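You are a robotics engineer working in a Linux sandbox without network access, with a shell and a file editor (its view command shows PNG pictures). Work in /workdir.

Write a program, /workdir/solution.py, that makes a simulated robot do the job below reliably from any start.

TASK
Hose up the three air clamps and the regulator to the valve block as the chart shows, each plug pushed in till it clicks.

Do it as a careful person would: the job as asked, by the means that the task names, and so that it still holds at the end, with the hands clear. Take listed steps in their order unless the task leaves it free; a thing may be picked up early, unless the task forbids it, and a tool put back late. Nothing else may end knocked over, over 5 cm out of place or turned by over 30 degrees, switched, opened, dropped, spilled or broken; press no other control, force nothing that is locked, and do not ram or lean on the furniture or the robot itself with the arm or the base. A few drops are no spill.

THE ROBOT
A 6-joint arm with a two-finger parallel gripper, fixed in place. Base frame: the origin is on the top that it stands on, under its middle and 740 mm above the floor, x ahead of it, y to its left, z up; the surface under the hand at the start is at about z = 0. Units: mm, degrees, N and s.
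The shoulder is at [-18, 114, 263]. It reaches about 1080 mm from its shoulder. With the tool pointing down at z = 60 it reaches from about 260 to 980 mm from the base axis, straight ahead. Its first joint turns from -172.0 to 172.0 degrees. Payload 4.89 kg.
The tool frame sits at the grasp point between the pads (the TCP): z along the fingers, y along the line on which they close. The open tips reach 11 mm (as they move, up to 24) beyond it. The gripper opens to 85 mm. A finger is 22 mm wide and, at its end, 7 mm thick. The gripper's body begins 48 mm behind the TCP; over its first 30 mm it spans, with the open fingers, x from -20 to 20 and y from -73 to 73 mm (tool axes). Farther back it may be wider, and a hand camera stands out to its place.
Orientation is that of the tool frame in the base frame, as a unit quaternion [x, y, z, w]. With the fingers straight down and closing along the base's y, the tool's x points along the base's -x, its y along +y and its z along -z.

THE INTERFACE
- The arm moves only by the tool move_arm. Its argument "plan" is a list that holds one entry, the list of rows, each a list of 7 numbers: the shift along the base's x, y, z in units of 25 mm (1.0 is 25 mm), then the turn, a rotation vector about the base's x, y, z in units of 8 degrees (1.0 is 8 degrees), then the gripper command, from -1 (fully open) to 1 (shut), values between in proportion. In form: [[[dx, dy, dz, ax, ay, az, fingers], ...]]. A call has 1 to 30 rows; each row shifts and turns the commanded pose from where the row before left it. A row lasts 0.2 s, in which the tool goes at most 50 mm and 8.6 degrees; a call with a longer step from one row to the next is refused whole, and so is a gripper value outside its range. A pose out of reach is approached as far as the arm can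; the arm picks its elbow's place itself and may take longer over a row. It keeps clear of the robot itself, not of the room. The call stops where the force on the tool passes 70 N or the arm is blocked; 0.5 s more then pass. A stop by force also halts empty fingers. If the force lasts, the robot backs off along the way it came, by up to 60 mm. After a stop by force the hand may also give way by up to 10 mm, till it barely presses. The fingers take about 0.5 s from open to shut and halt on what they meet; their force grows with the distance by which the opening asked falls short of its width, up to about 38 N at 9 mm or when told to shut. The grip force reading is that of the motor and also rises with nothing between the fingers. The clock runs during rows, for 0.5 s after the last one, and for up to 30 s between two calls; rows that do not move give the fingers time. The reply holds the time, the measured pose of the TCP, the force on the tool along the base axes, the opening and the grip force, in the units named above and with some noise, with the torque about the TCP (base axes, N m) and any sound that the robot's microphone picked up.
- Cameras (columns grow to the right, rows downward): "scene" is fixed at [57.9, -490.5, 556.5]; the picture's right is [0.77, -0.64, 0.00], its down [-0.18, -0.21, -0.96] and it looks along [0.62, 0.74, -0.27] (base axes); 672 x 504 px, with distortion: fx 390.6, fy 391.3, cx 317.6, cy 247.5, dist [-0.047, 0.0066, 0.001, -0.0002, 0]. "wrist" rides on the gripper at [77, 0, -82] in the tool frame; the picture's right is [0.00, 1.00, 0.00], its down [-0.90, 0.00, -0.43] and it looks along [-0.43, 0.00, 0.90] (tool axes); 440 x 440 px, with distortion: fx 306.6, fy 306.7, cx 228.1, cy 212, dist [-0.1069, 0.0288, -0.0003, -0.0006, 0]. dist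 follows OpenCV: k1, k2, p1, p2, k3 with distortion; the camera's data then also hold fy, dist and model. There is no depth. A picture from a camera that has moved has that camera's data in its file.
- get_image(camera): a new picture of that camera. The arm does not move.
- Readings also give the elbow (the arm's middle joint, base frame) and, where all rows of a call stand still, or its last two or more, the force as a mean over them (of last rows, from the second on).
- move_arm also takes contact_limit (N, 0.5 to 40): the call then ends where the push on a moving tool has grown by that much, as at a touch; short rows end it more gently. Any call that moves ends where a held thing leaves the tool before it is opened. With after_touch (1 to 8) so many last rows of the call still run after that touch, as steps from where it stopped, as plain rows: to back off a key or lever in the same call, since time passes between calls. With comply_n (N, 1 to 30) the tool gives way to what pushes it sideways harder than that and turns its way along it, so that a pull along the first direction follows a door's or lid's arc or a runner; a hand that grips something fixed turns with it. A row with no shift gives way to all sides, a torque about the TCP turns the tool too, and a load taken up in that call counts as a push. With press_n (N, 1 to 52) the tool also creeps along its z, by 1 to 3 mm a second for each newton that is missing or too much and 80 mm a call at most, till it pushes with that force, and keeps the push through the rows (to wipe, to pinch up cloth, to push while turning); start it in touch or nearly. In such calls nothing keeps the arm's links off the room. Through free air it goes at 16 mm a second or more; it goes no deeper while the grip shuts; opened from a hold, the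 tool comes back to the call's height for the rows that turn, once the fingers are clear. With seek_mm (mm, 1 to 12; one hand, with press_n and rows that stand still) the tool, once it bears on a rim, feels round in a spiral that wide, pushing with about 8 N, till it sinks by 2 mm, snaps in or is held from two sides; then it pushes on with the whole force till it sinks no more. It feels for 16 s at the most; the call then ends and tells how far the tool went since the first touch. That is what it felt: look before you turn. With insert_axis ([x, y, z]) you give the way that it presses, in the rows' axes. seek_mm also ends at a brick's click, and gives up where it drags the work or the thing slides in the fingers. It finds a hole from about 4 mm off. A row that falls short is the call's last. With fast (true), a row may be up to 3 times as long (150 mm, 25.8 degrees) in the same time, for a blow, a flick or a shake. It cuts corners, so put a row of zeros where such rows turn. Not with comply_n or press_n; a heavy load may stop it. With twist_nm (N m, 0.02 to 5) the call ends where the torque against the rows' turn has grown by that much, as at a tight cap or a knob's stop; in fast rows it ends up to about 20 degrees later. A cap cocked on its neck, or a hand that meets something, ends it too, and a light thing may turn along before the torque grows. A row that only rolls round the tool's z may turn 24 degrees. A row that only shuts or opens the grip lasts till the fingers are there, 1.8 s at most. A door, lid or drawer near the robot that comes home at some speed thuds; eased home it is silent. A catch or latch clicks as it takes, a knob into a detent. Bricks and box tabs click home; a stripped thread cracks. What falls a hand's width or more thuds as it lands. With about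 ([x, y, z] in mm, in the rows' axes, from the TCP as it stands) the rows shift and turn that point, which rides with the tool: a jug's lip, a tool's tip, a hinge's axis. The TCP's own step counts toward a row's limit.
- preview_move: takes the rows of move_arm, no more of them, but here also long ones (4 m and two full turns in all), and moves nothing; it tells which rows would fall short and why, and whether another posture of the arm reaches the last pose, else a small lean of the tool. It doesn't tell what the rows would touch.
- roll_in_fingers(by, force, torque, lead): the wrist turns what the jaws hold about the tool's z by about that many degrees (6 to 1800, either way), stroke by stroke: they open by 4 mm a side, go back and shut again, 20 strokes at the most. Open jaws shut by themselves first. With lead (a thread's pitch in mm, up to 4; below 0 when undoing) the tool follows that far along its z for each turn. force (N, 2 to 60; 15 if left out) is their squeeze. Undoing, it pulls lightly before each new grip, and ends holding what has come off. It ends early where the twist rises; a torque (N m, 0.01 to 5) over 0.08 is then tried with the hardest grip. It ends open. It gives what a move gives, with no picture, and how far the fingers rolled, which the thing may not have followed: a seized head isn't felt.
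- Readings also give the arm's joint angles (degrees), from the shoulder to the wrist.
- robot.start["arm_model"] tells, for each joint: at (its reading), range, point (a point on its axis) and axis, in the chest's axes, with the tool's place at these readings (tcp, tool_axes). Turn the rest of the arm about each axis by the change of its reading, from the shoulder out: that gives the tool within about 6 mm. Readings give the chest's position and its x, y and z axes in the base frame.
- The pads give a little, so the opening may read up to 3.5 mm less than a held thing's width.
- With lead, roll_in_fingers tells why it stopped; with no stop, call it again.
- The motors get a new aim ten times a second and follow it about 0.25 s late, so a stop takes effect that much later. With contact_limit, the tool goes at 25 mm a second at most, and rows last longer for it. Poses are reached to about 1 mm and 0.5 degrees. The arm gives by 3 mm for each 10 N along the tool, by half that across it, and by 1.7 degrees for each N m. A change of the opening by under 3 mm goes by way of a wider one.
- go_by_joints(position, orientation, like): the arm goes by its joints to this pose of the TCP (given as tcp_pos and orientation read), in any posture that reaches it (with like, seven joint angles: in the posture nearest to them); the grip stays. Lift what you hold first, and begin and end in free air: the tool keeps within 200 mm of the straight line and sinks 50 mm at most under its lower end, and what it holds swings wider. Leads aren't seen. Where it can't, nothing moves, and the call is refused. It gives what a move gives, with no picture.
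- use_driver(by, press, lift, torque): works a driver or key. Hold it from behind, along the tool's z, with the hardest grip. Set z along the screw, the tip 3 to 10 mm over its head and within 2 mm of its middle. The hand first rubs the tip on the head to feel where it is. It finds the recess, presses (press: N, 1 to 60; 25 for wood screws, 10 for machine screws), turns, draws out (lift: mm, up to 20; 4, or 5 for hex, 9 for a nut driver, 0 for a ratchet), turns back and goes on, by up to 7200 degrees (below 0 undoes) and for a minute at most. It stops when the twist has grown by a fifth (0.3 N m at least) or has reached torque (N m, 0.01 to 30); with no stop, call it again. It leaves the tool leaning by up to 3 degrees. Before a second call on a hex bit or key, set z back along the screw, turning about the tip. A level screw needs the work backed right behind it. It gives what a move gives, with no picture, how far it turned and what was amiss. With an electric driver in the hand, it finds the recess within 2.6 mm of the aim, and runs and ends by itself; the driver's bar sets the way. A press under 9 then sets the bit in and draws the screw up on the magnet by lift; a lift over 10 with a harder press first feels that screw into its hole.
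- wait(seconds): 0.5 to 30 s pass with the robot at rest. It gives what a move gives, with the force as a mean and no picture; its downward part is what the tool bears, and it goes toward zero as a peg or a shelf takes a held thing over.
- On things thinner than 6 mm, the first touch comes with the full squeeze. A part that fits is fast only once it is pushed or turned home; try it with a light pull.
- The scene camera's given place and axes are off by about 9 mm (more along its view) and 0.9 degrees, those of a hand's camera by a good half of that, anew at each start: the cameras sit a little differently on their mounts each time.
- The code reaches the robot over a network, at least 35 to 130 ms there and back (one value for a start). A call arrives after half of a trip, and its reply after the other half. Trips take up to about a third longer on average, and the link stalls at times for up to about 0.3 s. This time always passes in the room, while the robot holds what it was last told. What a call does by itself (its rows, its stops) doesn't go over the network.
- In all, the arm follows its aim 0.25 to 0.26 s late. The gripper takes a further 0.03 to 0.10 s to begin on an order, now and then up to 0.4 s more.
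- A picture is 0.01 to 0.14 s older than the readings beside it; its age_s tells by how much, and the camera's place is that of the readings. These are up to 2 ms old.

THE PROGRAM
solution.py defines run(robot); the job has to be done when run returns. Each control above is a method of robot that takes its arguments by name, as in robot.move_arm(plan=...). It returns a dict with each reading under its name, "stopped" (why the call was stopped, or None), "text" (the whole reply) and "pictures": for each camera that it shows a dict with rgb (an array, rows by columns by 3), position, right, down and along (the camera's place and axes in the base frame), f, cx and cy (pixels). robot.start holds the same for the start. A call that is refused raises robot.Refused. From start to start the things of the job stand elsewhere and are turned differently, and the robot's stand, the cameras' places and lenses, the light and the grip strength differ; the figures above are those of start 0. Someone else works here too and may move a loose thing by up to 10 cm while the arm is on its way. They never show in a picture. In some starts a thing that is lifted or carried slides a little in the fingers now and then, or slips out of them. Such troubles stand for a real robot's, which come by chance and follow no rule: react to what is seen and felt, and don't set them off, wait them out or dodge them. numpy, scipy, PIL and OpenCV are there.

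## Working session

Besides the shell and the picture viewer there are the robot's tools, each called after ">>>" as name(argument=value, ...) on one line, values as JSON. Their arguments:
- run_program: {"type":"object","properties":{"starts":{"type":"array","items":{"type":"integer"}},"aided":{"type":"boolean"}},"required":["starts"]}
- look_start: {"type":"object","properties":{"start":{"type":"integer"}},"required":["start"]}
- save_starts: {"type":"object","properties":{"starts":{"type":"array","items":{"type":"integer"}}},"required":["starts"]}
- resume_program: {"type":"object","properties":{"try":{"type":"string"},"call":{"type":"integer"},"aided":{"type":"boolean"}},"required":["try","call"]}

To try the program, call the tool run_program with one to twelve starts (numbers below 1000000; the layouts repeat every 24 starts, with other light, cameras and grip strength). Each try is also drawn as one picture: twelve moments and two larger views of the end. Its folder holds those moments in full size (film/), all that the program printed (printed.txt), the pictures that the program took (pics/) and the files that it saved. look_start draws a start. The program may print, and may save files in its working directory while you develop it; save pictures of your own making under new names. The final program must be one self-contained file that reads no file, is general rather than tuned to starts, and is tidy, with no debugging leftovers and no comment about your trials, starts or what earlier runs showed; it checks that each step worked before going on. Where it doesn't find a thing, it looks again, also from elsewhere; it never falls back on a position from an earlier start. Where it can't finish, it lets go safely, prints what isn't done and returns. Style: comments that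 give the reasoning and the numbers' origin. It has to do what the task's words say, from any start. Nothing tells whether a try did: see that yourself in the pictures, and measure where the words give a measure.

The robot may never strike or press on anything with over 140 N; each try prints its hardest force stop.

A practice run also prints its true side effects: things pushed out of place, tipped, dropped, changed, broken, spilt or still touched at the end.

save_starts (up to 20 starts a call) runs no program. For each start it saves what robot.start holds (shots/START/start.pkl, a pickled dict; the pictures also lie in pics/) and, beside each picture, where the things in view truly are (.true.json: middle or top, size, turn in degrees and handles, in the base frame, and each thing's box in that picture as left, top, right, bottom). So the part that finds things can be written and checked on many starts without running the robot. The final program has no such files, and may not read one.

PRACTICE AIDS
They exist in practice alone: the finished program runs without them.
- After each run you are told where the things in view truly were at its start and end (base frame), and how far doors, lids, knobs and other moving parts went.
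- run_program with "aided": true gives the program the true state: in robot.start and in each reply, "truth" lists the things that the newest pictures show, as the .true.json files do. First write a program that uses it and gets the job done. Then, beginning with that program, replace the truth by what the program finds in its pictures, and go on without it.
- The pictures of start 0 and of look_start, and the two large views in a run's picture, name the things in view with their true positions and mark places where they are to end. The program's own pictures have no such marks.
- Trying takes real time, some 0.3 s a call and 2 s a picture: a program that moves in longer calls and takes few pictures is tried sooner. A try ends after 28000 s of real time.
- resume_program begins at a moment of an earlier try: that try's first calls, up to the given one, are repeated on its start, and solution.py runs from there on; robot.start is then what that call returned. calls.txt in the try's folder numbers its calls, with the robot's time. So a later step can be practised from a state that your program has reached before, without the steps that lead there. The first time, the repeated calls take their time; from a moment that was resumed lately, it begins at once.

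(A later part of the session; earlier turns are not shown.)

View /workdir/dev/m1.png

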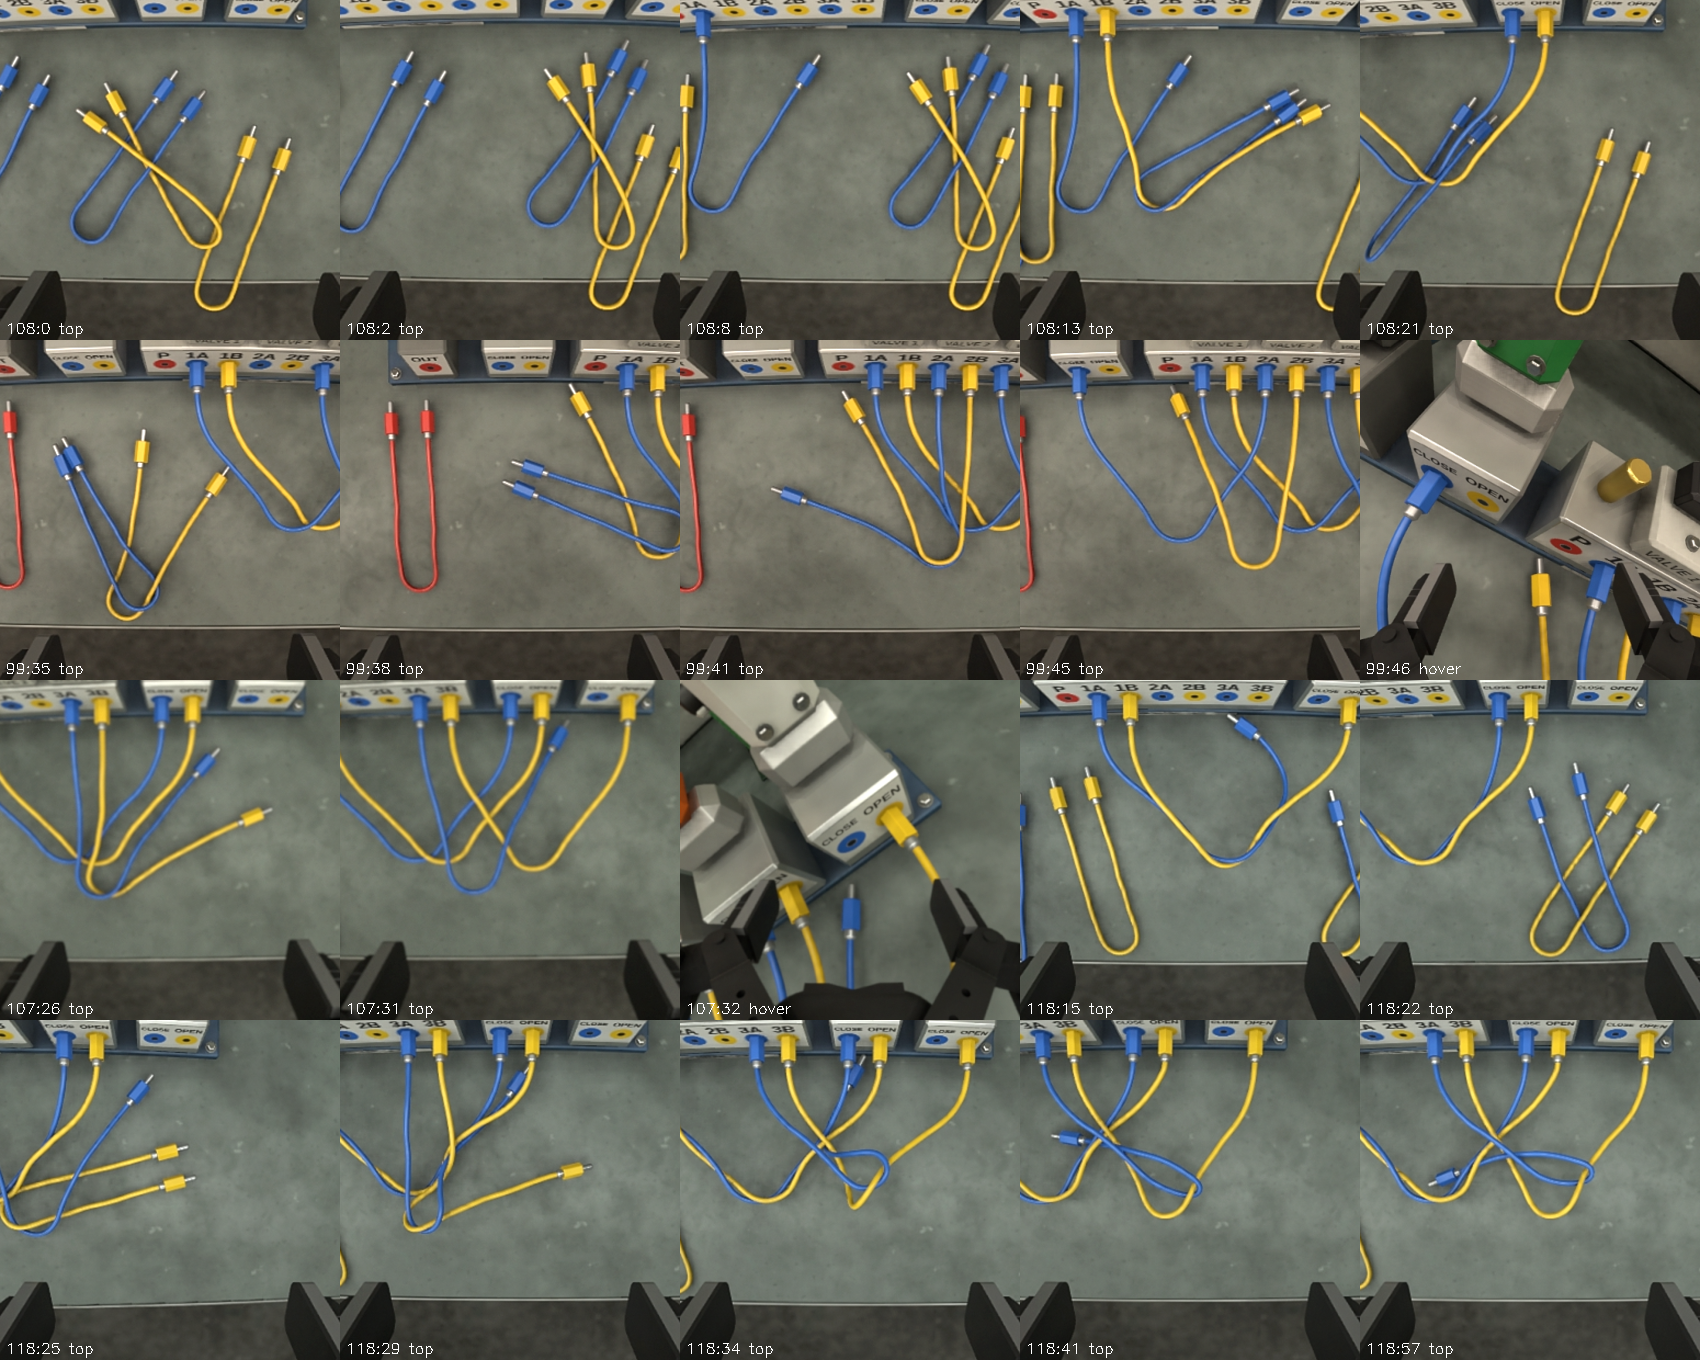

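```bash
cd /workdir/dev; ls -la; wc -l p_*.py; cat ../solution.py; cat current.txt
```

```text
total 7212
drwxr-xr-x 4 agent agent    4096 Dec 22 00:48 .
drwxr-xr-x 7 agent agent    4096 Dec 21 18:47 ..
drwxr-xr-x 2 agent agent    4096 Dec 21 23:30 __pycache__
-rw-r--r-- 1 agent agent    2471 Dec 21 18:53 ba0.py
drwxr-xr-x 2 agent agent    4096 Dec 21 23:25 bak
-rw-r--r-- 1 agent agent    1649 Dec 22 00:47 brief.py
-rw-r--r-- 1 agent agent    1167 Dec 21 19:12 col.py
-rw-r--r-- 1 agent agent       6 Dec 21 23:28 current.txt
-rw-r--r-- 1 agent agent    1529 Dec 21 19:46 data.py
-rw-r--r-- 1 agent agent    1099 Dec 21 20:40 ev.py
-rw-r--r-- 1 agent agent    1009 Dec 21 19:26 kin.py
-rw-r--r-- 1 agent agent    2128 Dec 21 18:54 lib0.py
-rw-r--r-- 1 agent agent 2878561 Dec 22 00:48 m1.png
-rw-r--r-- 1 agent agent 2441569 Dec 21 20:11 m2.png
-rw-r--r-- 1 agent agent     820 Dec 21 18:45 mont.py
-rw-r--r-- 1 agent agent    5118 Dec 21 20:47 p_arm.py
-rw-r--r-- 1 agent agent    6398 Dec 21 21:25 p_base.py
-rw-r--r-- 1 agent agent   12309 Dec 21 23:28 p_grasp.py
-rw-r--r-- 1 agent agent   28426 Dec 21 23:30 p_job.py
-rw-r--r-- 1 agent agent    1912 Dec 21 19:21 p_kin.py
-rw-r--r-- 1 agent agent    5228 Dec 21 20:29 p_rail.py
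-rw-r--r-- 1 agent agent   12013 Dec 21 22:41 p_see.py
-rw-r--r-- 1 agent agent    3293 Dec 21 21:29 p_setup.py
-rw-r--r-- 1 agent agent    7117 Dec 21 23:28 p_survey.py
-rw-r--r-- 1 agent agent    1403 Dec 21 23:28 resume.py
-rw-r--r-- 1 agent agent      21 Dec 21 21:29 resume.txt
-rw-r--r-- 1 agent agent     596 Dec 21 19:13 t1.py
-rw-r--r-- 1 agent agent     400 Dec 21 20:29 t_all.py
-rw-r--r-- 1 agent agent    2102 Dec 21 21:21 t_hid.py
-rw-r--r-- 1 agent agent     698 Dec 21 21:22 t_lay.py
-rw-r--r-- 1 agent agent     978 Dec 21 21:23 t_r3.py
-rw-r--r-- 1 agent agent     946 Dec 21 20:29 t_reach.py
-rw-r--r-- 1 agent agent    1167 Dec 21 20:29 t_reach2.py
-rw-r--r-- 1 agent agent     726 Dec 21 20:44 t_seat.py
-rw-r--r-- 1 agent agent     557 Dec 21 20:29 t_see.py
-rw-r--r-- 1 agent agent    1272 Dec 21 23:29 t_smoke.py
-rw-r--r-- 1 agent agent     822 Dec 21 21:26 t_sv.py
-rw-r--r-- 1 agent agent    1042 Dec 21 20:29 t_trace.py
-rw-r--r-- 1 agent agent    1941 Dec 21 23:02 t_tw.py
-rw-r--r-- 1 agent agent     630 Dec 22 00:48 tops.py
-rw-r--r-- 1 agent agent     614 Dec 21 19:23 tri.py
-rw-r--r-- 1 agent agent     255 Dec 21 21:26 x_go.py
-rw-r--r-- 1 agent agent    1971 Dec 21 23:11 x_lift.py
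-rw-r--r-- 1 agent agent     853 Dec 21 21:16 x_seek.py
-rw-r--r-- 1 agent agent 1823066 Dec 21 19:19 z.png
  110 p_arm.py
  145 p_base.py
  204 p_grasp.py
  527 p_job.py
   37 p_kin.py
  110 p_rail.py
  222 p_see.py
   71 p_setup.py
  120 p_survey.py
 1546 total
import sys, io, traceback, contextlib, importlib; sys.path.insert(0,'/workdir/dev')
import p_job, resume
def run(robot):
    name=open('/workdir/dev/current.txt').read().strip()
    with open('out.txt','w',buffering=1) as f, contextlib.redirect_stdout(f):
        try: importlib.import_module(name).run(resume.Counting(robot))
        except Exception: traceback.print_exc(file=f)
        p_job.save()
    print(open('out.txt').read().splitlines()[-1])
p_job
```

```bash
cd /workdir/dev; cat p_job.py
```

```text
from p_survey import *  #DEV
import pickle  #DEV
LOG = {'ev': [], 'states': [], 'calls': 0}  #DEV
def note(*a):  #DEV
    LOG['ev'].append(a)  #DEV
def save():  #DEV
    for e in LOG['ev']:  #DEV
        for v in (e[1] if isinstance(e[1], list) else [e[1]]): v.__dict__.pop('tints', None)  #DEV
    pickle.dump(LOG, open('log.pkl', 'wb'))  #DEV

CARRY = 68.0  # the fingers' lowest edge on the way to a port: the held plug clears those at 59
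PULL_LIMIT = 7.0  # N; a plug comes out of its port at about 9
PROUD = 4.5  # mm; a plug that has clicked reads up to 2 off the face


@dataclass
class Errand:
    """A loose plug and the port that it is for."""

    plug: Plug
    span: tuple
    port: int
    hose: Hose = None  # None if the other end is in already
    plug_in: bool = True  # else it is only to be laid in a better place

    def other(self):
        return sum(self.span) - self.port


class Job:
    def __init__(self, robot):
        self.arm = Arm(robot)
        self.plugged = set()
        self.clicked = set()
        self.floor = 1.0  # the bench's height as the fingers feel it, in the rail's frame
        self.spoilt = []
        self.rail, self.spans, self.core, self.centre = None, [], [], 0.0

    def set_up(self):
        self.rail = calibrate(self.arm, locate_rail(self.arm))
        self.spans = read_chart(self.arm, self.rail)
        self.core = sorted(sorted(self.spans, key=lambda span: sum(a < span[1] and span[0] < b for a, b in self.spans))[-2:])
        self.centre = PORT_U[np.ravel(self.core)].mean()
        LOG.update(rail=self.rail, mount=self.arm.mount, start=dict(self.arm.robot.start, pictures=None))  #DEV

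    def done(self):
        return [span for span in self.spans if set(span) <= self.plugged]

    def inner(self, span):
        return min(span, key=lambda port: abs(PORT_U[port] - self.centre))

    def overhead(self, span):
        """The spans that hang over the bench, or will before this one's turn comes."""
        return set(self.done() + self.core * (span not in self.core)) - {span}

    # Moving among the hoses

    def corner(self):
        """Where the fingers' lowest edge is: (u, n, height over the bench)."""
        place, turn = self.arm.pose()
        return self.rail.local(place + turn.apply(FINGER_CORNER)) - self.floor * UP

    def withdraw(self):
        """Take the empty fingers out from among the hoses along their own length, which scoops none up."""
        back, across = self.arm.aim[1].apply([[0, 0, -1], [0, 1, 0]])
        way = back / max(back[2], 0.5) if back @ self.rail.n < 0 else UP
        for aside, limit in [(0, PULL_LIMIT), (10, PULL_LIMIT), (-20, PULL_LIMIT), (10, 20)]:
            if aside:
                print('  withdraw stopped', self.corner().round(), self.arm.force().round())  #DEV
                self.arm.shift(aside * across - 5 * self.rail.n, step=5, contact_limit=limit)
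            if self.corner()[2] > CARRY - 3 or self.arm.shift((CARRY - self.corner()[2]) * way, step=5, contact_limit=limit):
                return

    def rise(self, height=130):
        """Up to where the hand can turn freely, and back from the ports."""
        self.withdraw()
        _, n, z = self.corner()
        if z < height:
            self.arm.shift((height - z) * UP - np.clip(n + 45, 0, 15) * self.rail.n, step=20)

    # Looking

    def survey(self, u):
        """Look the bench over round `u`, and put right what is known of the ports in view."""
        self.rise()
        survey = Survey(self.rail, look_down(self.arm, self.rail, u))
        gaps = {port: survey.gap(port) for port in range(len(PORTS)) if survey.shows(port)}
        before = set(self.plugged)  #DEV
        self.plugged = (self.plugged - set(gaps)) | {port for port, gap in gaps.items() if gap is not None}
        self.clicked -= {port for port, gap in gaps.items() if gap is None or gap > PROUD}
        survey.tethers = [port for span in self.spans for port in span if set(span) & self.plugged == {port}]
        survey.gaps = gaps
        print(f"#{len(LOG['ev'])} c{LOG['calls']} t{self.arm.reply['clock']:.0f} survey {u:.0f}", *[f'LOST {p}' for p in before - self.plugged], *[f"gap{p}={gaps.get(p)}" for p in self.plugged - self.clicked])  #DEV
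        note('top', survey.views, set(self.plugged)); LOG['states'].append((LOG['calls'], set(self.plugged), self.floor))  #DEV
        return survey

    def inspect(self, plug, behind):
        """Three near views of a plug and its place in them, or None if it is not there any more."""
        rail, angle = self.rail, np.clip(plug.angle, -35, 35)
        ahead, right = heading(rail.yaw + angle), heading(rail.yaw + angle - 90)
        for lean, roll in product((45, 35, 25, 10, 0), (0, -10, -20, 10, 20)):
            # With the camera 200 mm over the plug, the open fingers stay above the hanging hoses.
            eye = rail.at(*plug.at(-behind), 215)
            poses = [turned(camera_pose(eye + shift, rail.yaw + angle, lean), eye * [1, 1, 0], roll * ahead)
                     for shift in (0, -40 * right - 22 * ahead, 40 * right - 22 * ahead)]
            if self.arm.reaches(*poses, bent=15) and all(room(rail, (), pose, 85) > 5 for pose in poses):
                break
        else:
            return None
        views = []
        for pose in poses[::-1]:
            self.arm.go(pose, opening=85, rest=2)
            views.insert(0, self.arm.look())
        best, sharpest = None, 0
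        for height in AXIS_HEIGHT + np.array([0, 7, 14, 21, 28, 36, 44]):
            bench = Bench(rail, views, height)
            for found in bench.plugs(plug.colour, plug.place):
                sharpness = bench.sharpness(found) + found.score / 2 - np.linalg.norm(found.place - plug.place) / 100
                if sharpness > sharpest + 0.03:
                    best, sharpest = found, sharpness
            if sharpest > 1.28:
                break
        note('hover', views, plug, best, set(self.plugged))  #DEV
        return best and (views, best)

    def find_grasp(self, errand):
        """Look closely at the plug and plan how to take it. If that is dear, its tube is looked at too."""
        keep_out = [(a, b) for a, b in self.done() if not a < errand.port < b or not errand.plug_in and errand.span not in self.core]
        outward = np.sign(PORT_U[list(errand.span)].mean() - self.centre)
        leans = [lean for lean in (45, 35, 25) if errand.plug_in and self.port_roll(errand.port, lean) is not None]
        buried = any(depth_under(span, errand.plug.place) > 35 for span in keep_out)
        grasps = []
        for behind in (70, 130) if buried else (5, 90):
            seen = self.inspect(errand.plug, behind)
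            grasp = seen and plan_grasp(self.arm, self.rail, self.plugged, *seen, leans, self.spoilt, keep_out, outward)
            if not grasp: print('  no grasp', errand.plug, seen and seen[1])  #DEV
            grasps += [grasp] if grasp else []
            if not seen or grasp and grasp.cost < 14:
                break
        return min(grasps, key=lambda grasp: grasp.cost, default=None)

    # Taking and laying down

    def height_of(self, grasp):
        return (self.arm.pose()[0] - grasp.pose(self.floor)[0])[2]

    def holding(self, grasp):
        return self.arm.reply["opening"] > (13 if grasp.part == "body" else 3.5)

    def pick(self, grasp):
        """Carry out a grasp and raise the plug over the lying ones. False if it came up empty."""
        arm, parting = self.arm, grasp.entry.any()
        raised = (grasp.plug.height - AXIS_HEIGHT) * (grasp.part != "tube")
        openings = WEDGE_OPENINGS if grasp.tight else (grasp.opening,)

        def pose(height, offset=0.0):
            return grasp.pose(self.floor + height, offset)

        arm.go(pose(HOVER + 10, grasp.entry), opening=0 if parting else openings[0], rest=3)
        down = arm.go(pose(SKIM + raised, grasp.entry), step=5, contact_limit=12)
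        if down and parting:
            down = arm.go(pose(SKIM + raised), step=5, contact_limit=PULL_LIMIT)
            arm.fingers(openings[0] * down)
        if down and grasp.tight:
            # The fingers ride down the plug's flanks under a light push and shove the neighbour off as they open.
            arm.go(pose(raised + 5), step=1.5, contact_limit=2.5)
            for opening in openings[1:]:
                aside = 1.5 * heading(self.rail.yaw + grasp.angle + 90)
                place, turn = arm.aim
                arm.go(*[(place + side * aside, turn) for side in (0, 0, 1, -1, 1, -1, 0)], step=1.5, opening=opening, press_n=4, insert_axis=[0, 0, -1])
                print(f'  wedge {self.height_of(grasp):.1f} f{np.linalg.norm(arm.force()):.0f}', end='')  #DEV
            arm.relax(-UP)
            arm.shift(0.8 * UP * (self.height_of(grasp) < 1), rest=1)
        elif down and raised:
            arm.go(pose(raised - 2), step=2, contact_limit=6)
        elif down and arm.go(pose(6), step=3, contact_limit=12):
            arm.go(pose(-4), step=1, contact_limit=4)
            if abs(self.height_of(grasp)) < 2 and not grasp.roll:
                self.floor += self.height_of(grasp) / 2
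                arm.shift(0.8 * UP, rest=1)
            else:
                # Hoses that lean on the fingers can feel like the bench.
                arm.go(pose(0.8), step=1.5, contact_limit=8)
        grasp.height = self.height_of(grasp)
        f = arm.force()  #DEV
        low = down and grasp.height < raised + 11
        if low:
            arm.fingers(0, 4)
        width = arm.reply["opening"]
        # The body is 17 mm across its corners and 15 across its flats; stem and tube are 8.
        held = low and (13.5 < width < 20 if grasp.part == "body" else 3.5 < width < 13)
        grasp.final = grasp.final and grasp.height < 3 and width < 18.2
        print("  pick", grasp.plug, grasp, f"h{grasp.height:.1f} f{np.linalg.norm(f):.0f} w{width}", '' if held else 'MISS', '' if grasp.final else 'move')  #DEV
        clear = max(SKIM + raised, grasp.height)
        if held:
            arm.go(pose(clear), step=5, contact_limit=PULL_LIMIT)
            return self.holding(grasp)
        note('miss', arm.look())  #DEV
        self.spoilt.append(grasp)
        if low:
            arm.fingers(max(grasp.opening, width + 5))
        if down and parting:
            arm.go(pose(clear), pose(clear, grasp.entry), step=5, contact_limit=PULL_LIMIT)
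        return False

    def lift(self, grasp):
        """Take the held plug up past the hanging hoses, and out from under the plugged ones."""
        way_out = grasp.way_out
        if any(abs(PORT_U[port] - grasp.plug.at(20)[0]) < 35 for port in self.plugged):
            way_out = way_out - [0, max(0, grasp.plug.at(STEM_TIP)[1] + way_out[1] + 42)]
        return self.arm.go(*(grasp.pose(self.floor + height, way_out) for height in (SKIM + 4, CARRY)), step=5, contact_limit=PULL_LIMIT)

    def resting_places(self, errand, grasp, survey):
        """Places, headings and costs for a plug that is to lie in the open, and to go to its port
        from there without twisting its hose or hooking it round another."""
        plug, hose, side = grasp.plug, errand.hose, np.sign(errand.port - errand.other())
        places = plug.place + patch(range(-240, 241, 8), range(-120, 121, 8))
        places = places[(places[:, 1] < -45) & (places[:, 1] > -200) & (places[:, 0] > -260)]
        costs = np.linalg.norm(places - plug.place, axis=1) / 100 + np.maximum(places[:, 0] - 420, 0) / 15
        if hose is None:
            # The plugged leg runs straight back for 235 mm; the free one swings round its end.
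            leg = places - (PORT_U[errand.other()], -235)
            angles = np.degrees(np.arctan2(-leg[:, 0], leg[:, 1]))
            costs += abs(np.linalg.norm(leg, axis=1) - 215) / 8 + abs(leg[:, 0] - 165 * side) / 25
        else:
            bend = plug.at(-215) if hose.course is None else hose.bend()
            leg = places - bend
            angles = 0.6 * np.degrees(np.arctan2(-leg[:, 0], leg[:, 1]))
            costs += np.maximum(places[:, 1] + 80, 0) / 30 + np.maximum(200 - np.linalg.norm(leg, axis=1), 0) / 30
            for partner in hose.plugs:
                if partner is not errand.plug and (grasp.part != "tube" or hose.upper is errand.plug):
                    costs += np.maximum(50 - side * leg @ flat(bearing(partner.place - bend) - 180), 0) / 6
            if errand.span not in self.core and errand.port != self.inner(errand.span):
                costs += np.maximum(175 - side * (places[:, 0] - PORT_U[errand.other()]), 0) / 8
        for span in self.overhead(errand.span):
            depths = depth_under(span, places)
            if span in self.done() and span[0] < errand.port < span[1] and depth_under(span, grasp.place) > 35 * (errand.span not in self.core):
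                costs += np.maximum(20 - depths, 0) / 5
            else:
                costs += np.maximum(depths + 35, 0) / 5 + np.maximum(depths + 15, 0) / 2
        if errand.span not in self.core:
            costs += 100 * ((places[:, 0] - self.centre) * (PORT_U[list(errand.span)].mean() - self.centre) < 0)
        # The plug has left its own place, so that one does not count as taken.
        around = spread_out(places, angles, patch(range(-25, 36, 5), range(-30, 31, 5)))
        taken = survey.levels[0].read(survey.levels[0].any, around) * (np.linalg.norm(around - errand.plug.place, axis=2) > 17)
        return places, angles, costs + 20 * taken.mean(1)

    def lay_down(self, errand, grasp, survey):
        """Take the held plug to the best place that the hand gets to, and leave it there."""
        arm, plug = self.arm, grasp.plug
        places, angles, costs = self.resting_places(errand, grasp, survey)
        offset = np.array([[(grasp.place - plug.place) @ flat(plug.angle - side) for side in (0, 90)]])
        for k in np.argsort(costs)[:300]:
            spot, angle = spread_out(places[k], angles[k], offset)[0], grasp.angle + angles[k] - plug.angle
            low, high = (grasp.pose(self.floor + height, place=spot, angle=angle) for height in (1.5, CARRY))
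            if room(self.rail, self.plugged, low, 24) > 3 and arm.reaches(low, high, bent=15):
                break
        else:
            return self.let_go(grasp)
        way = [(low[0] + self.corner()[2] * UP, low[1])]
        depth = max([depth_under(span, plug.place) for span in self.done()], default=-np.inf)
        if grasp.part == "tube" and depth > -15:
            # Lengthwise the plug slides out from under the hanging hoses; sideways it would take them along.
            way.insert(0, (arm.aim[0] - min(depth + 50, 90) * heading(self.rail.yaw + grasp.angle), arm.aim[1]))
        ok = \
        arm.go(*way, step=5, contact_limit=PULL_LIMIT)
        print('  lay', places[k].round(), round(angles[k]), round(costs[k], 1), '' if ok else f'stopped {self.corner().round()}')  #DEV
        self.let_go(grasp)

    def let_go(self, grasp):
        """Set down what is held right where it is."""
        lowest = 1.5 + np.clip(grasp.height - (grasp.plug.height - AXIS_HEIGHT), 0, 10)
        self.arm.shift((lowest - self.corner()[2]) * UP, step=4, contact_limit=8)
        self.arm.fingers(self.arm.reply["opening"] + 9)

    # Plugging in

    def port_pose(self, port, lean, roll, gap, lift=0.0):
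        """Pose that holds a plug level with the port, its tip `gap` from the face."""
        rail, u = self.rail, PORT_U[port]
        turn = hand(rail.yaw, lean)
        axis = self.floor + PORT_HEIGHT + lift
        corner = rail.at(u, -gap - STEM_TIP + grip_offset(lean), axis - AXIS_HEIGHT + 0.8)
        return turned((corner - turn.apply(FINGER_CORNER), turn), rail.at(u, 0, axis), roll * rail.n)

    def port_roll(self, port, lean):
        """The least roll about the plug with which the arm gets to the port, or None."""
        for roll in (0, -5, -10, -15, -20, -25, -30, 10, 20):
            poses = [self.port_pose(port, lean, roll, gap, lift) for gap, lift in [(8, 0), (-15, 0), (12, 25)]]
            if self.arm.reaches(*poses[:2]) and self.arm.reaches(poses[2], bent=18) and room(self.rail, self.plugged - {port}, poses[1], 24) > -1:
                return roll
        return None

    def push(self, *poses, **options):
        """Press along the port's axis. True if the plug clicked."""
        heard = len(self.arm.sounds)
        self.arm.go(*poses, insert_axis=[float(x) for x in self.rail.n], **options)
        return any("snap" in sound for sound in self.arm.sounds[heard:])

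    def press_home(self, port):
        """For a stem that is in its port but has not clicked: rock it in, then with a new grip further back."""
        arm, rail = self.arm, self.rail
        for regrip in (0, 6):
            if regrip:
                arm.relax(rail.n)
                arm.fingers(24)
                arm.shift(-regrip * rail.n, step=3, rest=1)
                arm.fingers(0, 4)
            here = arm.aim
            rocking = [turned(here, rail.port(port), 2.5 * way) for way in (UP, rail.u, -UP, -rail.u)]
            if self.push(*rocking, here, step=2, rest=8, press_n=30):
                return True
        return False

    def insert(self, grasp, port):
        """Carry the held plug to the port and push it home. False if it did not click."""
        arm, rail = self.arm, self.rail
        roll = self.port_roll(port, grasp.lean)
        above, before = (self.port_pose(port, grasp.lean, roll, gap, lift) for gap, lift in [(12, 25), (8, 0)])
        if not (self.lift(grasp) and arm.go(above, step=5, contact_limit=PULL_LIMIT) and arm.go(before, step=5, rest=2, contact_limit=12)):
            print('  carry stopped', str(arm.reply['stopped'])[11:60], self.corner().round()); note('stuck', arm.look())  #DEV
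            return False
        view, expected = arm.look(), np.array([PORT_U[port], -8 - STEM_TIP])
        seen = Bench(rail, [view], PORT_HEIGHT).refine(Plug(PORT_COLOUR[port], expected, 0))
        miss = seen.place - expected
        note('hand', view, port, seen)  #DEV
        msg = f"  {PORT_NAME[port]} r{roll} seen {miss.round(1)} {seen.angle:.0f} s{seen.score:.2f} f{np.linalg.norm(arm.force()):.1f}"  #DEV
        if seen.score < 0.4 or not self.holding(grasp):
            print(msg, 'BAD')  #DEV
            return False
        # The pads centre the plug better than the picture shows it; only its place along them is read.
        touching, turn = arm.aim[0] + (8 - miss[1]) * rail.n + (grasp.height - 0.8) * UP, arm.aim[1]
        for seek in ({}, {"seek_mm": 5}, {"seek_mm": 9}):
            arm.go((touching - 4 * rail.n, turn), step=5, rest=1)
            clicked = self.push(rest=18, press_n=20, **seek) or bool(seek) and self.push(rest=18, press_n=20)
            # Without a click, a stem that still bears on the face shows under 6 mm of give.
            entered = (arm.pose()[0] - touching) @ rail.n > 8
            msg += f" | {(rail.local(arm.pose()[0]) - rail.local(touching)).round(1)} {clicked}"  #DEV
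            if entered and not clicked:
                clicked = self.press_home(port)
                msg += f" home {clicked}"  #DEV
            arm.relax(rail.n)
            if clicked or not self.holding(grasp):
                break
            note('stuck', arm.look())  #DEV
            arm.shift(((touching - arm.pose()[0]) @ rail.n - 6) * rail.n, step=3, contact_limit=15)
            if entered:
                break
        print(msg)  #DEV
        if clicked:
            arm.fingers(25)
            self.plugged.add(port)
            self.clicked.add(port)
        return clicked

    def reseat(self, port, gap):
        """Grip a plug that sticks in its port without having clicked, and push it home."""
        arm = self.arm
        for lean in (45, 35, 25):
            roll = self.port_roll(port, lean)
            if roll is not None:
                above, at = (self.port_pose(port, lean, roll, max(gap, 0) + HEX_HALF_LENGTH - STEM_TIP, lift) for lift in (40, 0))
                arm.go((above[0] + 60 * UP - 20 * self.rail.n, above[1]), above, opening=26, rest=1)
                if arm.go(at, step=3, contact_limit=12):
                    arm.fingers(0, 4)
                    # One that stands flush after this was home already, and its click went unheard.
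                    if arm.reply["opening"] > 13 and (self.press_home(port) or gap < PROUD):
                        self.clicked.add(port)
                    arm.relax(self.rail.n)
                    arm.fingers(25)
                print('  reseat', port, gap, port in self.clicked)  #DEV
                return

    # The whole job

    def bring(self, errand, survey):
        """Take a plug to its port or, if it cannot be gripped well enough for that, to a better place.
        False if there is no way to grip it."""
        grasp = self.find_grasp(errand)
        if grasp and self.pick(grasp):
            if grasp.final:
                if self.insert(grasp, errand.port):
                    return True
                self.spoilt.append(grasp)
                if self.holding(grasp) and self.corner()[2] > SKIM + 10:
                    self.arm.shift((CARRY - self.corner()[2]) * UP - 25 * self.rail.n, step=5, contact_limit=PULL_LIMIT)
            if self.holding(grasp):
                self.lay_down(errand, grasp, survey)
        return bool(grasp)

    def find_hose(self, span, attempt):
        """A survey, and in it the loose hose that is to serve this span (or None). The hoses are
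        shared out evenly along the rail; later attempts look and reach further afield."""
        rank = sorted(self.spans, key=lambda each: PORT_U[list(each)].mean()).index(span)
        lane = np.linspace(PORT_U[0], PORT_U[-1], len(self.spans))[rank]
        survey = self.survey(np.clip(lane + (0, -70, 70, 0, -160, 160)[attempt % 6], -260, 480))
        hoses = [(abs(hose.place()[0] - lane) + 60 * (2 - len(hose.plugs)), hose) for hose in survey.hoses(PORT_COLOUR[span[0]])]
        off_lane, hose = min(hoses, key=lambda each: each[0], default=(np.inf, None))
        print('  hose', hose, len(hoses))  #DEV
        return survey, hose if off_lane < 150 + 30 * attempt else None

    def preparation(self, hose, span, port):
        """The errand that has to come before this hose's first end goes to the port, or None."""
        other = sum(span) - port
        plug, mate = hose.plugs[::np.sign(other - port)]
        # A free end less than 140 mm aside would be drawn in under the plugs that are already in.
        crowded = span not in self.core and (np.sign(other - port) * (mate.place[0] - PORT_U[port]) < 140
                                             or any(depth_under(each, mate.place) > -10 for each in self.overhead(span)))
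        # A hose with crossed legs drags its free end along, unless the upper one is lifted across first.
        if hose.upper is plug and crowded:
            return Errand(plug, span, port, hose, False)
        if hose.upper is mate or crowded:
            return Errand(mate, span, other, hose, False)
        return None

    def clear_the_middle(self, span):
        """Uncross this span's hose and move it aside while nothing hangs over it yet."""
        inner, outer = self.inner(span), sum(span) - self.inner(span)
        for attempt in range(5):
            survey, hose = self.find_hose(span, attempt)
            if hose and len(hose.plugs) == 2:
                plug = hose.plugs[span.index(inner)]
                errand = self.preparation(hose, span, inner)
                if not errand and (hose.upper or any(depth_under(each, plug.place) > 0 for each in self.core)):
                    errand = Errand(plug, span, inner, hose, False)
                if not errand or not self.bring(errand, survey):
                    return
            elif attempt:
                return

    def first_end(self, span, port):
        """Get one end of a loose hose into this port."""
        other = sum(span) - port
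        for attempt in range(12):
            if set(span) & self.plugged:
                break
            survey, hose = self.find_hose(span, attempt)
            if not hose or set(span) & self.plugged:
                continue
            if len(hose.plugs) == 1:
                # Moving the plug that is in sight draws the hidden one out.
                if attempt > 1:
                    self.bring(Errand(hose.plugs[0], span, other, hose, False), survey)
                continue
            errands = [Errand(hose.plugs[span.index(each)], span, each, hose, each == port) for each in (port, other)]
            before = self.preparation(hose, span, port) if attempt < 8 else None
            if before:
                errands = [before, replace(errands[before.port == port], plug_in=False)]
            any(self.bring(errand, survey) for errand in errands)
        save()  #DEV

    def second_end(self, span):
        """Get the free end of a hose into its port."""
        for attempt in range(9):
            if len(set(span) & self.plugged) != 1:
                break
            tether, port = span if span[0] in self.plugged else span[::-1]
            survey = self.survey(PORT_U[tether] + np.sign(port - tether) * (110, 50, 170)[attempt % 3])
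            if tether in survey.tethers:
                plug, margin = survey.mate(tether)
                if plug and margin > max(12 - 3 * attempt, 3):
                    self.bring(Errand(plug, span, port), survey)
        save()  #DEV

    def connect_core(self):
        """Connect the two hoses in the middle. A plug lifted from inside a hanging hose to a port
        outside it would hook the two together, so both outermost ports are filled first."""
        left, right = self.core
        self.first_end(left, left[0])
        if not set(right) & self.plugged:
            survey = self.survey(PORT_U[left[0]] + 110)
            mate = left[0] in survey.tethers and survey.mate(left[0])[0]
            if mate and mate.place[0] > PORT_U[right[0]] + 68:
                # The two free ends would meet; there is room to bring the right hose's left plug over.
                self.first_end(right, right[0])
                self.second_end(right)
            else:
                self.first_end(right, right[1])
        self.second_end(left)
        self.second_end(right)

    def connect_beside(self, spans):
        """Connect one or two hoses beside those that are in. The inner ends go first, which leaves
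        the free ones out in the open; of these, the one goes first that buries the other less."""
        for span in spans:
            self.first_end(span, self.inner(span))
        if len(spans) == 2 and all(set(span) & self.plugged == {self.inner(span)} for span in spans):
            survey = self.survey(PORT_U[np.ravel(spans)].mean())
            near, far = (self.inner(span) in survey.tethers and survey.mate(self.inner(span))[0] for span in spans)
            if near and (not far or depth_under(spans[1], near.place) > -depth_under(spans[0], far.place)):
                spans = spans[::-1]
        for span in spans:
            self.second_end(span)

    def check(self):
        """Look at every port, and push home what is in one without having clicked."""
        for u in (360, 150, -80):
            gaps = self.survey(u).gaps
            for port in (self.plugged - self.clicked) & set(gaps):
                self.reseat(port, gaps[port])
                self.rise()

    def run(self):
        offsets = {span: PORT_U[list(span)].mean() - self.centre for span in self.spans if span not in self.core}
        sides = [sorted((span for span in offsets if side * offsets[span] > 0), key=lambda span: abs(offsets[span])) for side in (1, -1)]
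        if not self.plugged:  #DEV
          for spans in sides:  #DEV
            self.clear_the_middle(spans[0])  #DEV
        for _ in range(2):
            self.connect_core()
            for spans in sides:
                self.connect_beside(spans[:2])
                self.connect_beside(spans[2:])
            self.check()
            if len(self.clicked) == len(PORTS):
                return
            break  #DEV


def run(robot, job=None):
    if not job:  #DEV
        job = Job(robot); job.set_up()  #DEV
    try:
        job.run()
    except GiveUp as reason:
        print('GAVE UP', reason)
    print('RESULT', len(job.clicked), job.arm.reply['clock'], [s for s in job.arm.sounds if s != 'snap'])
```

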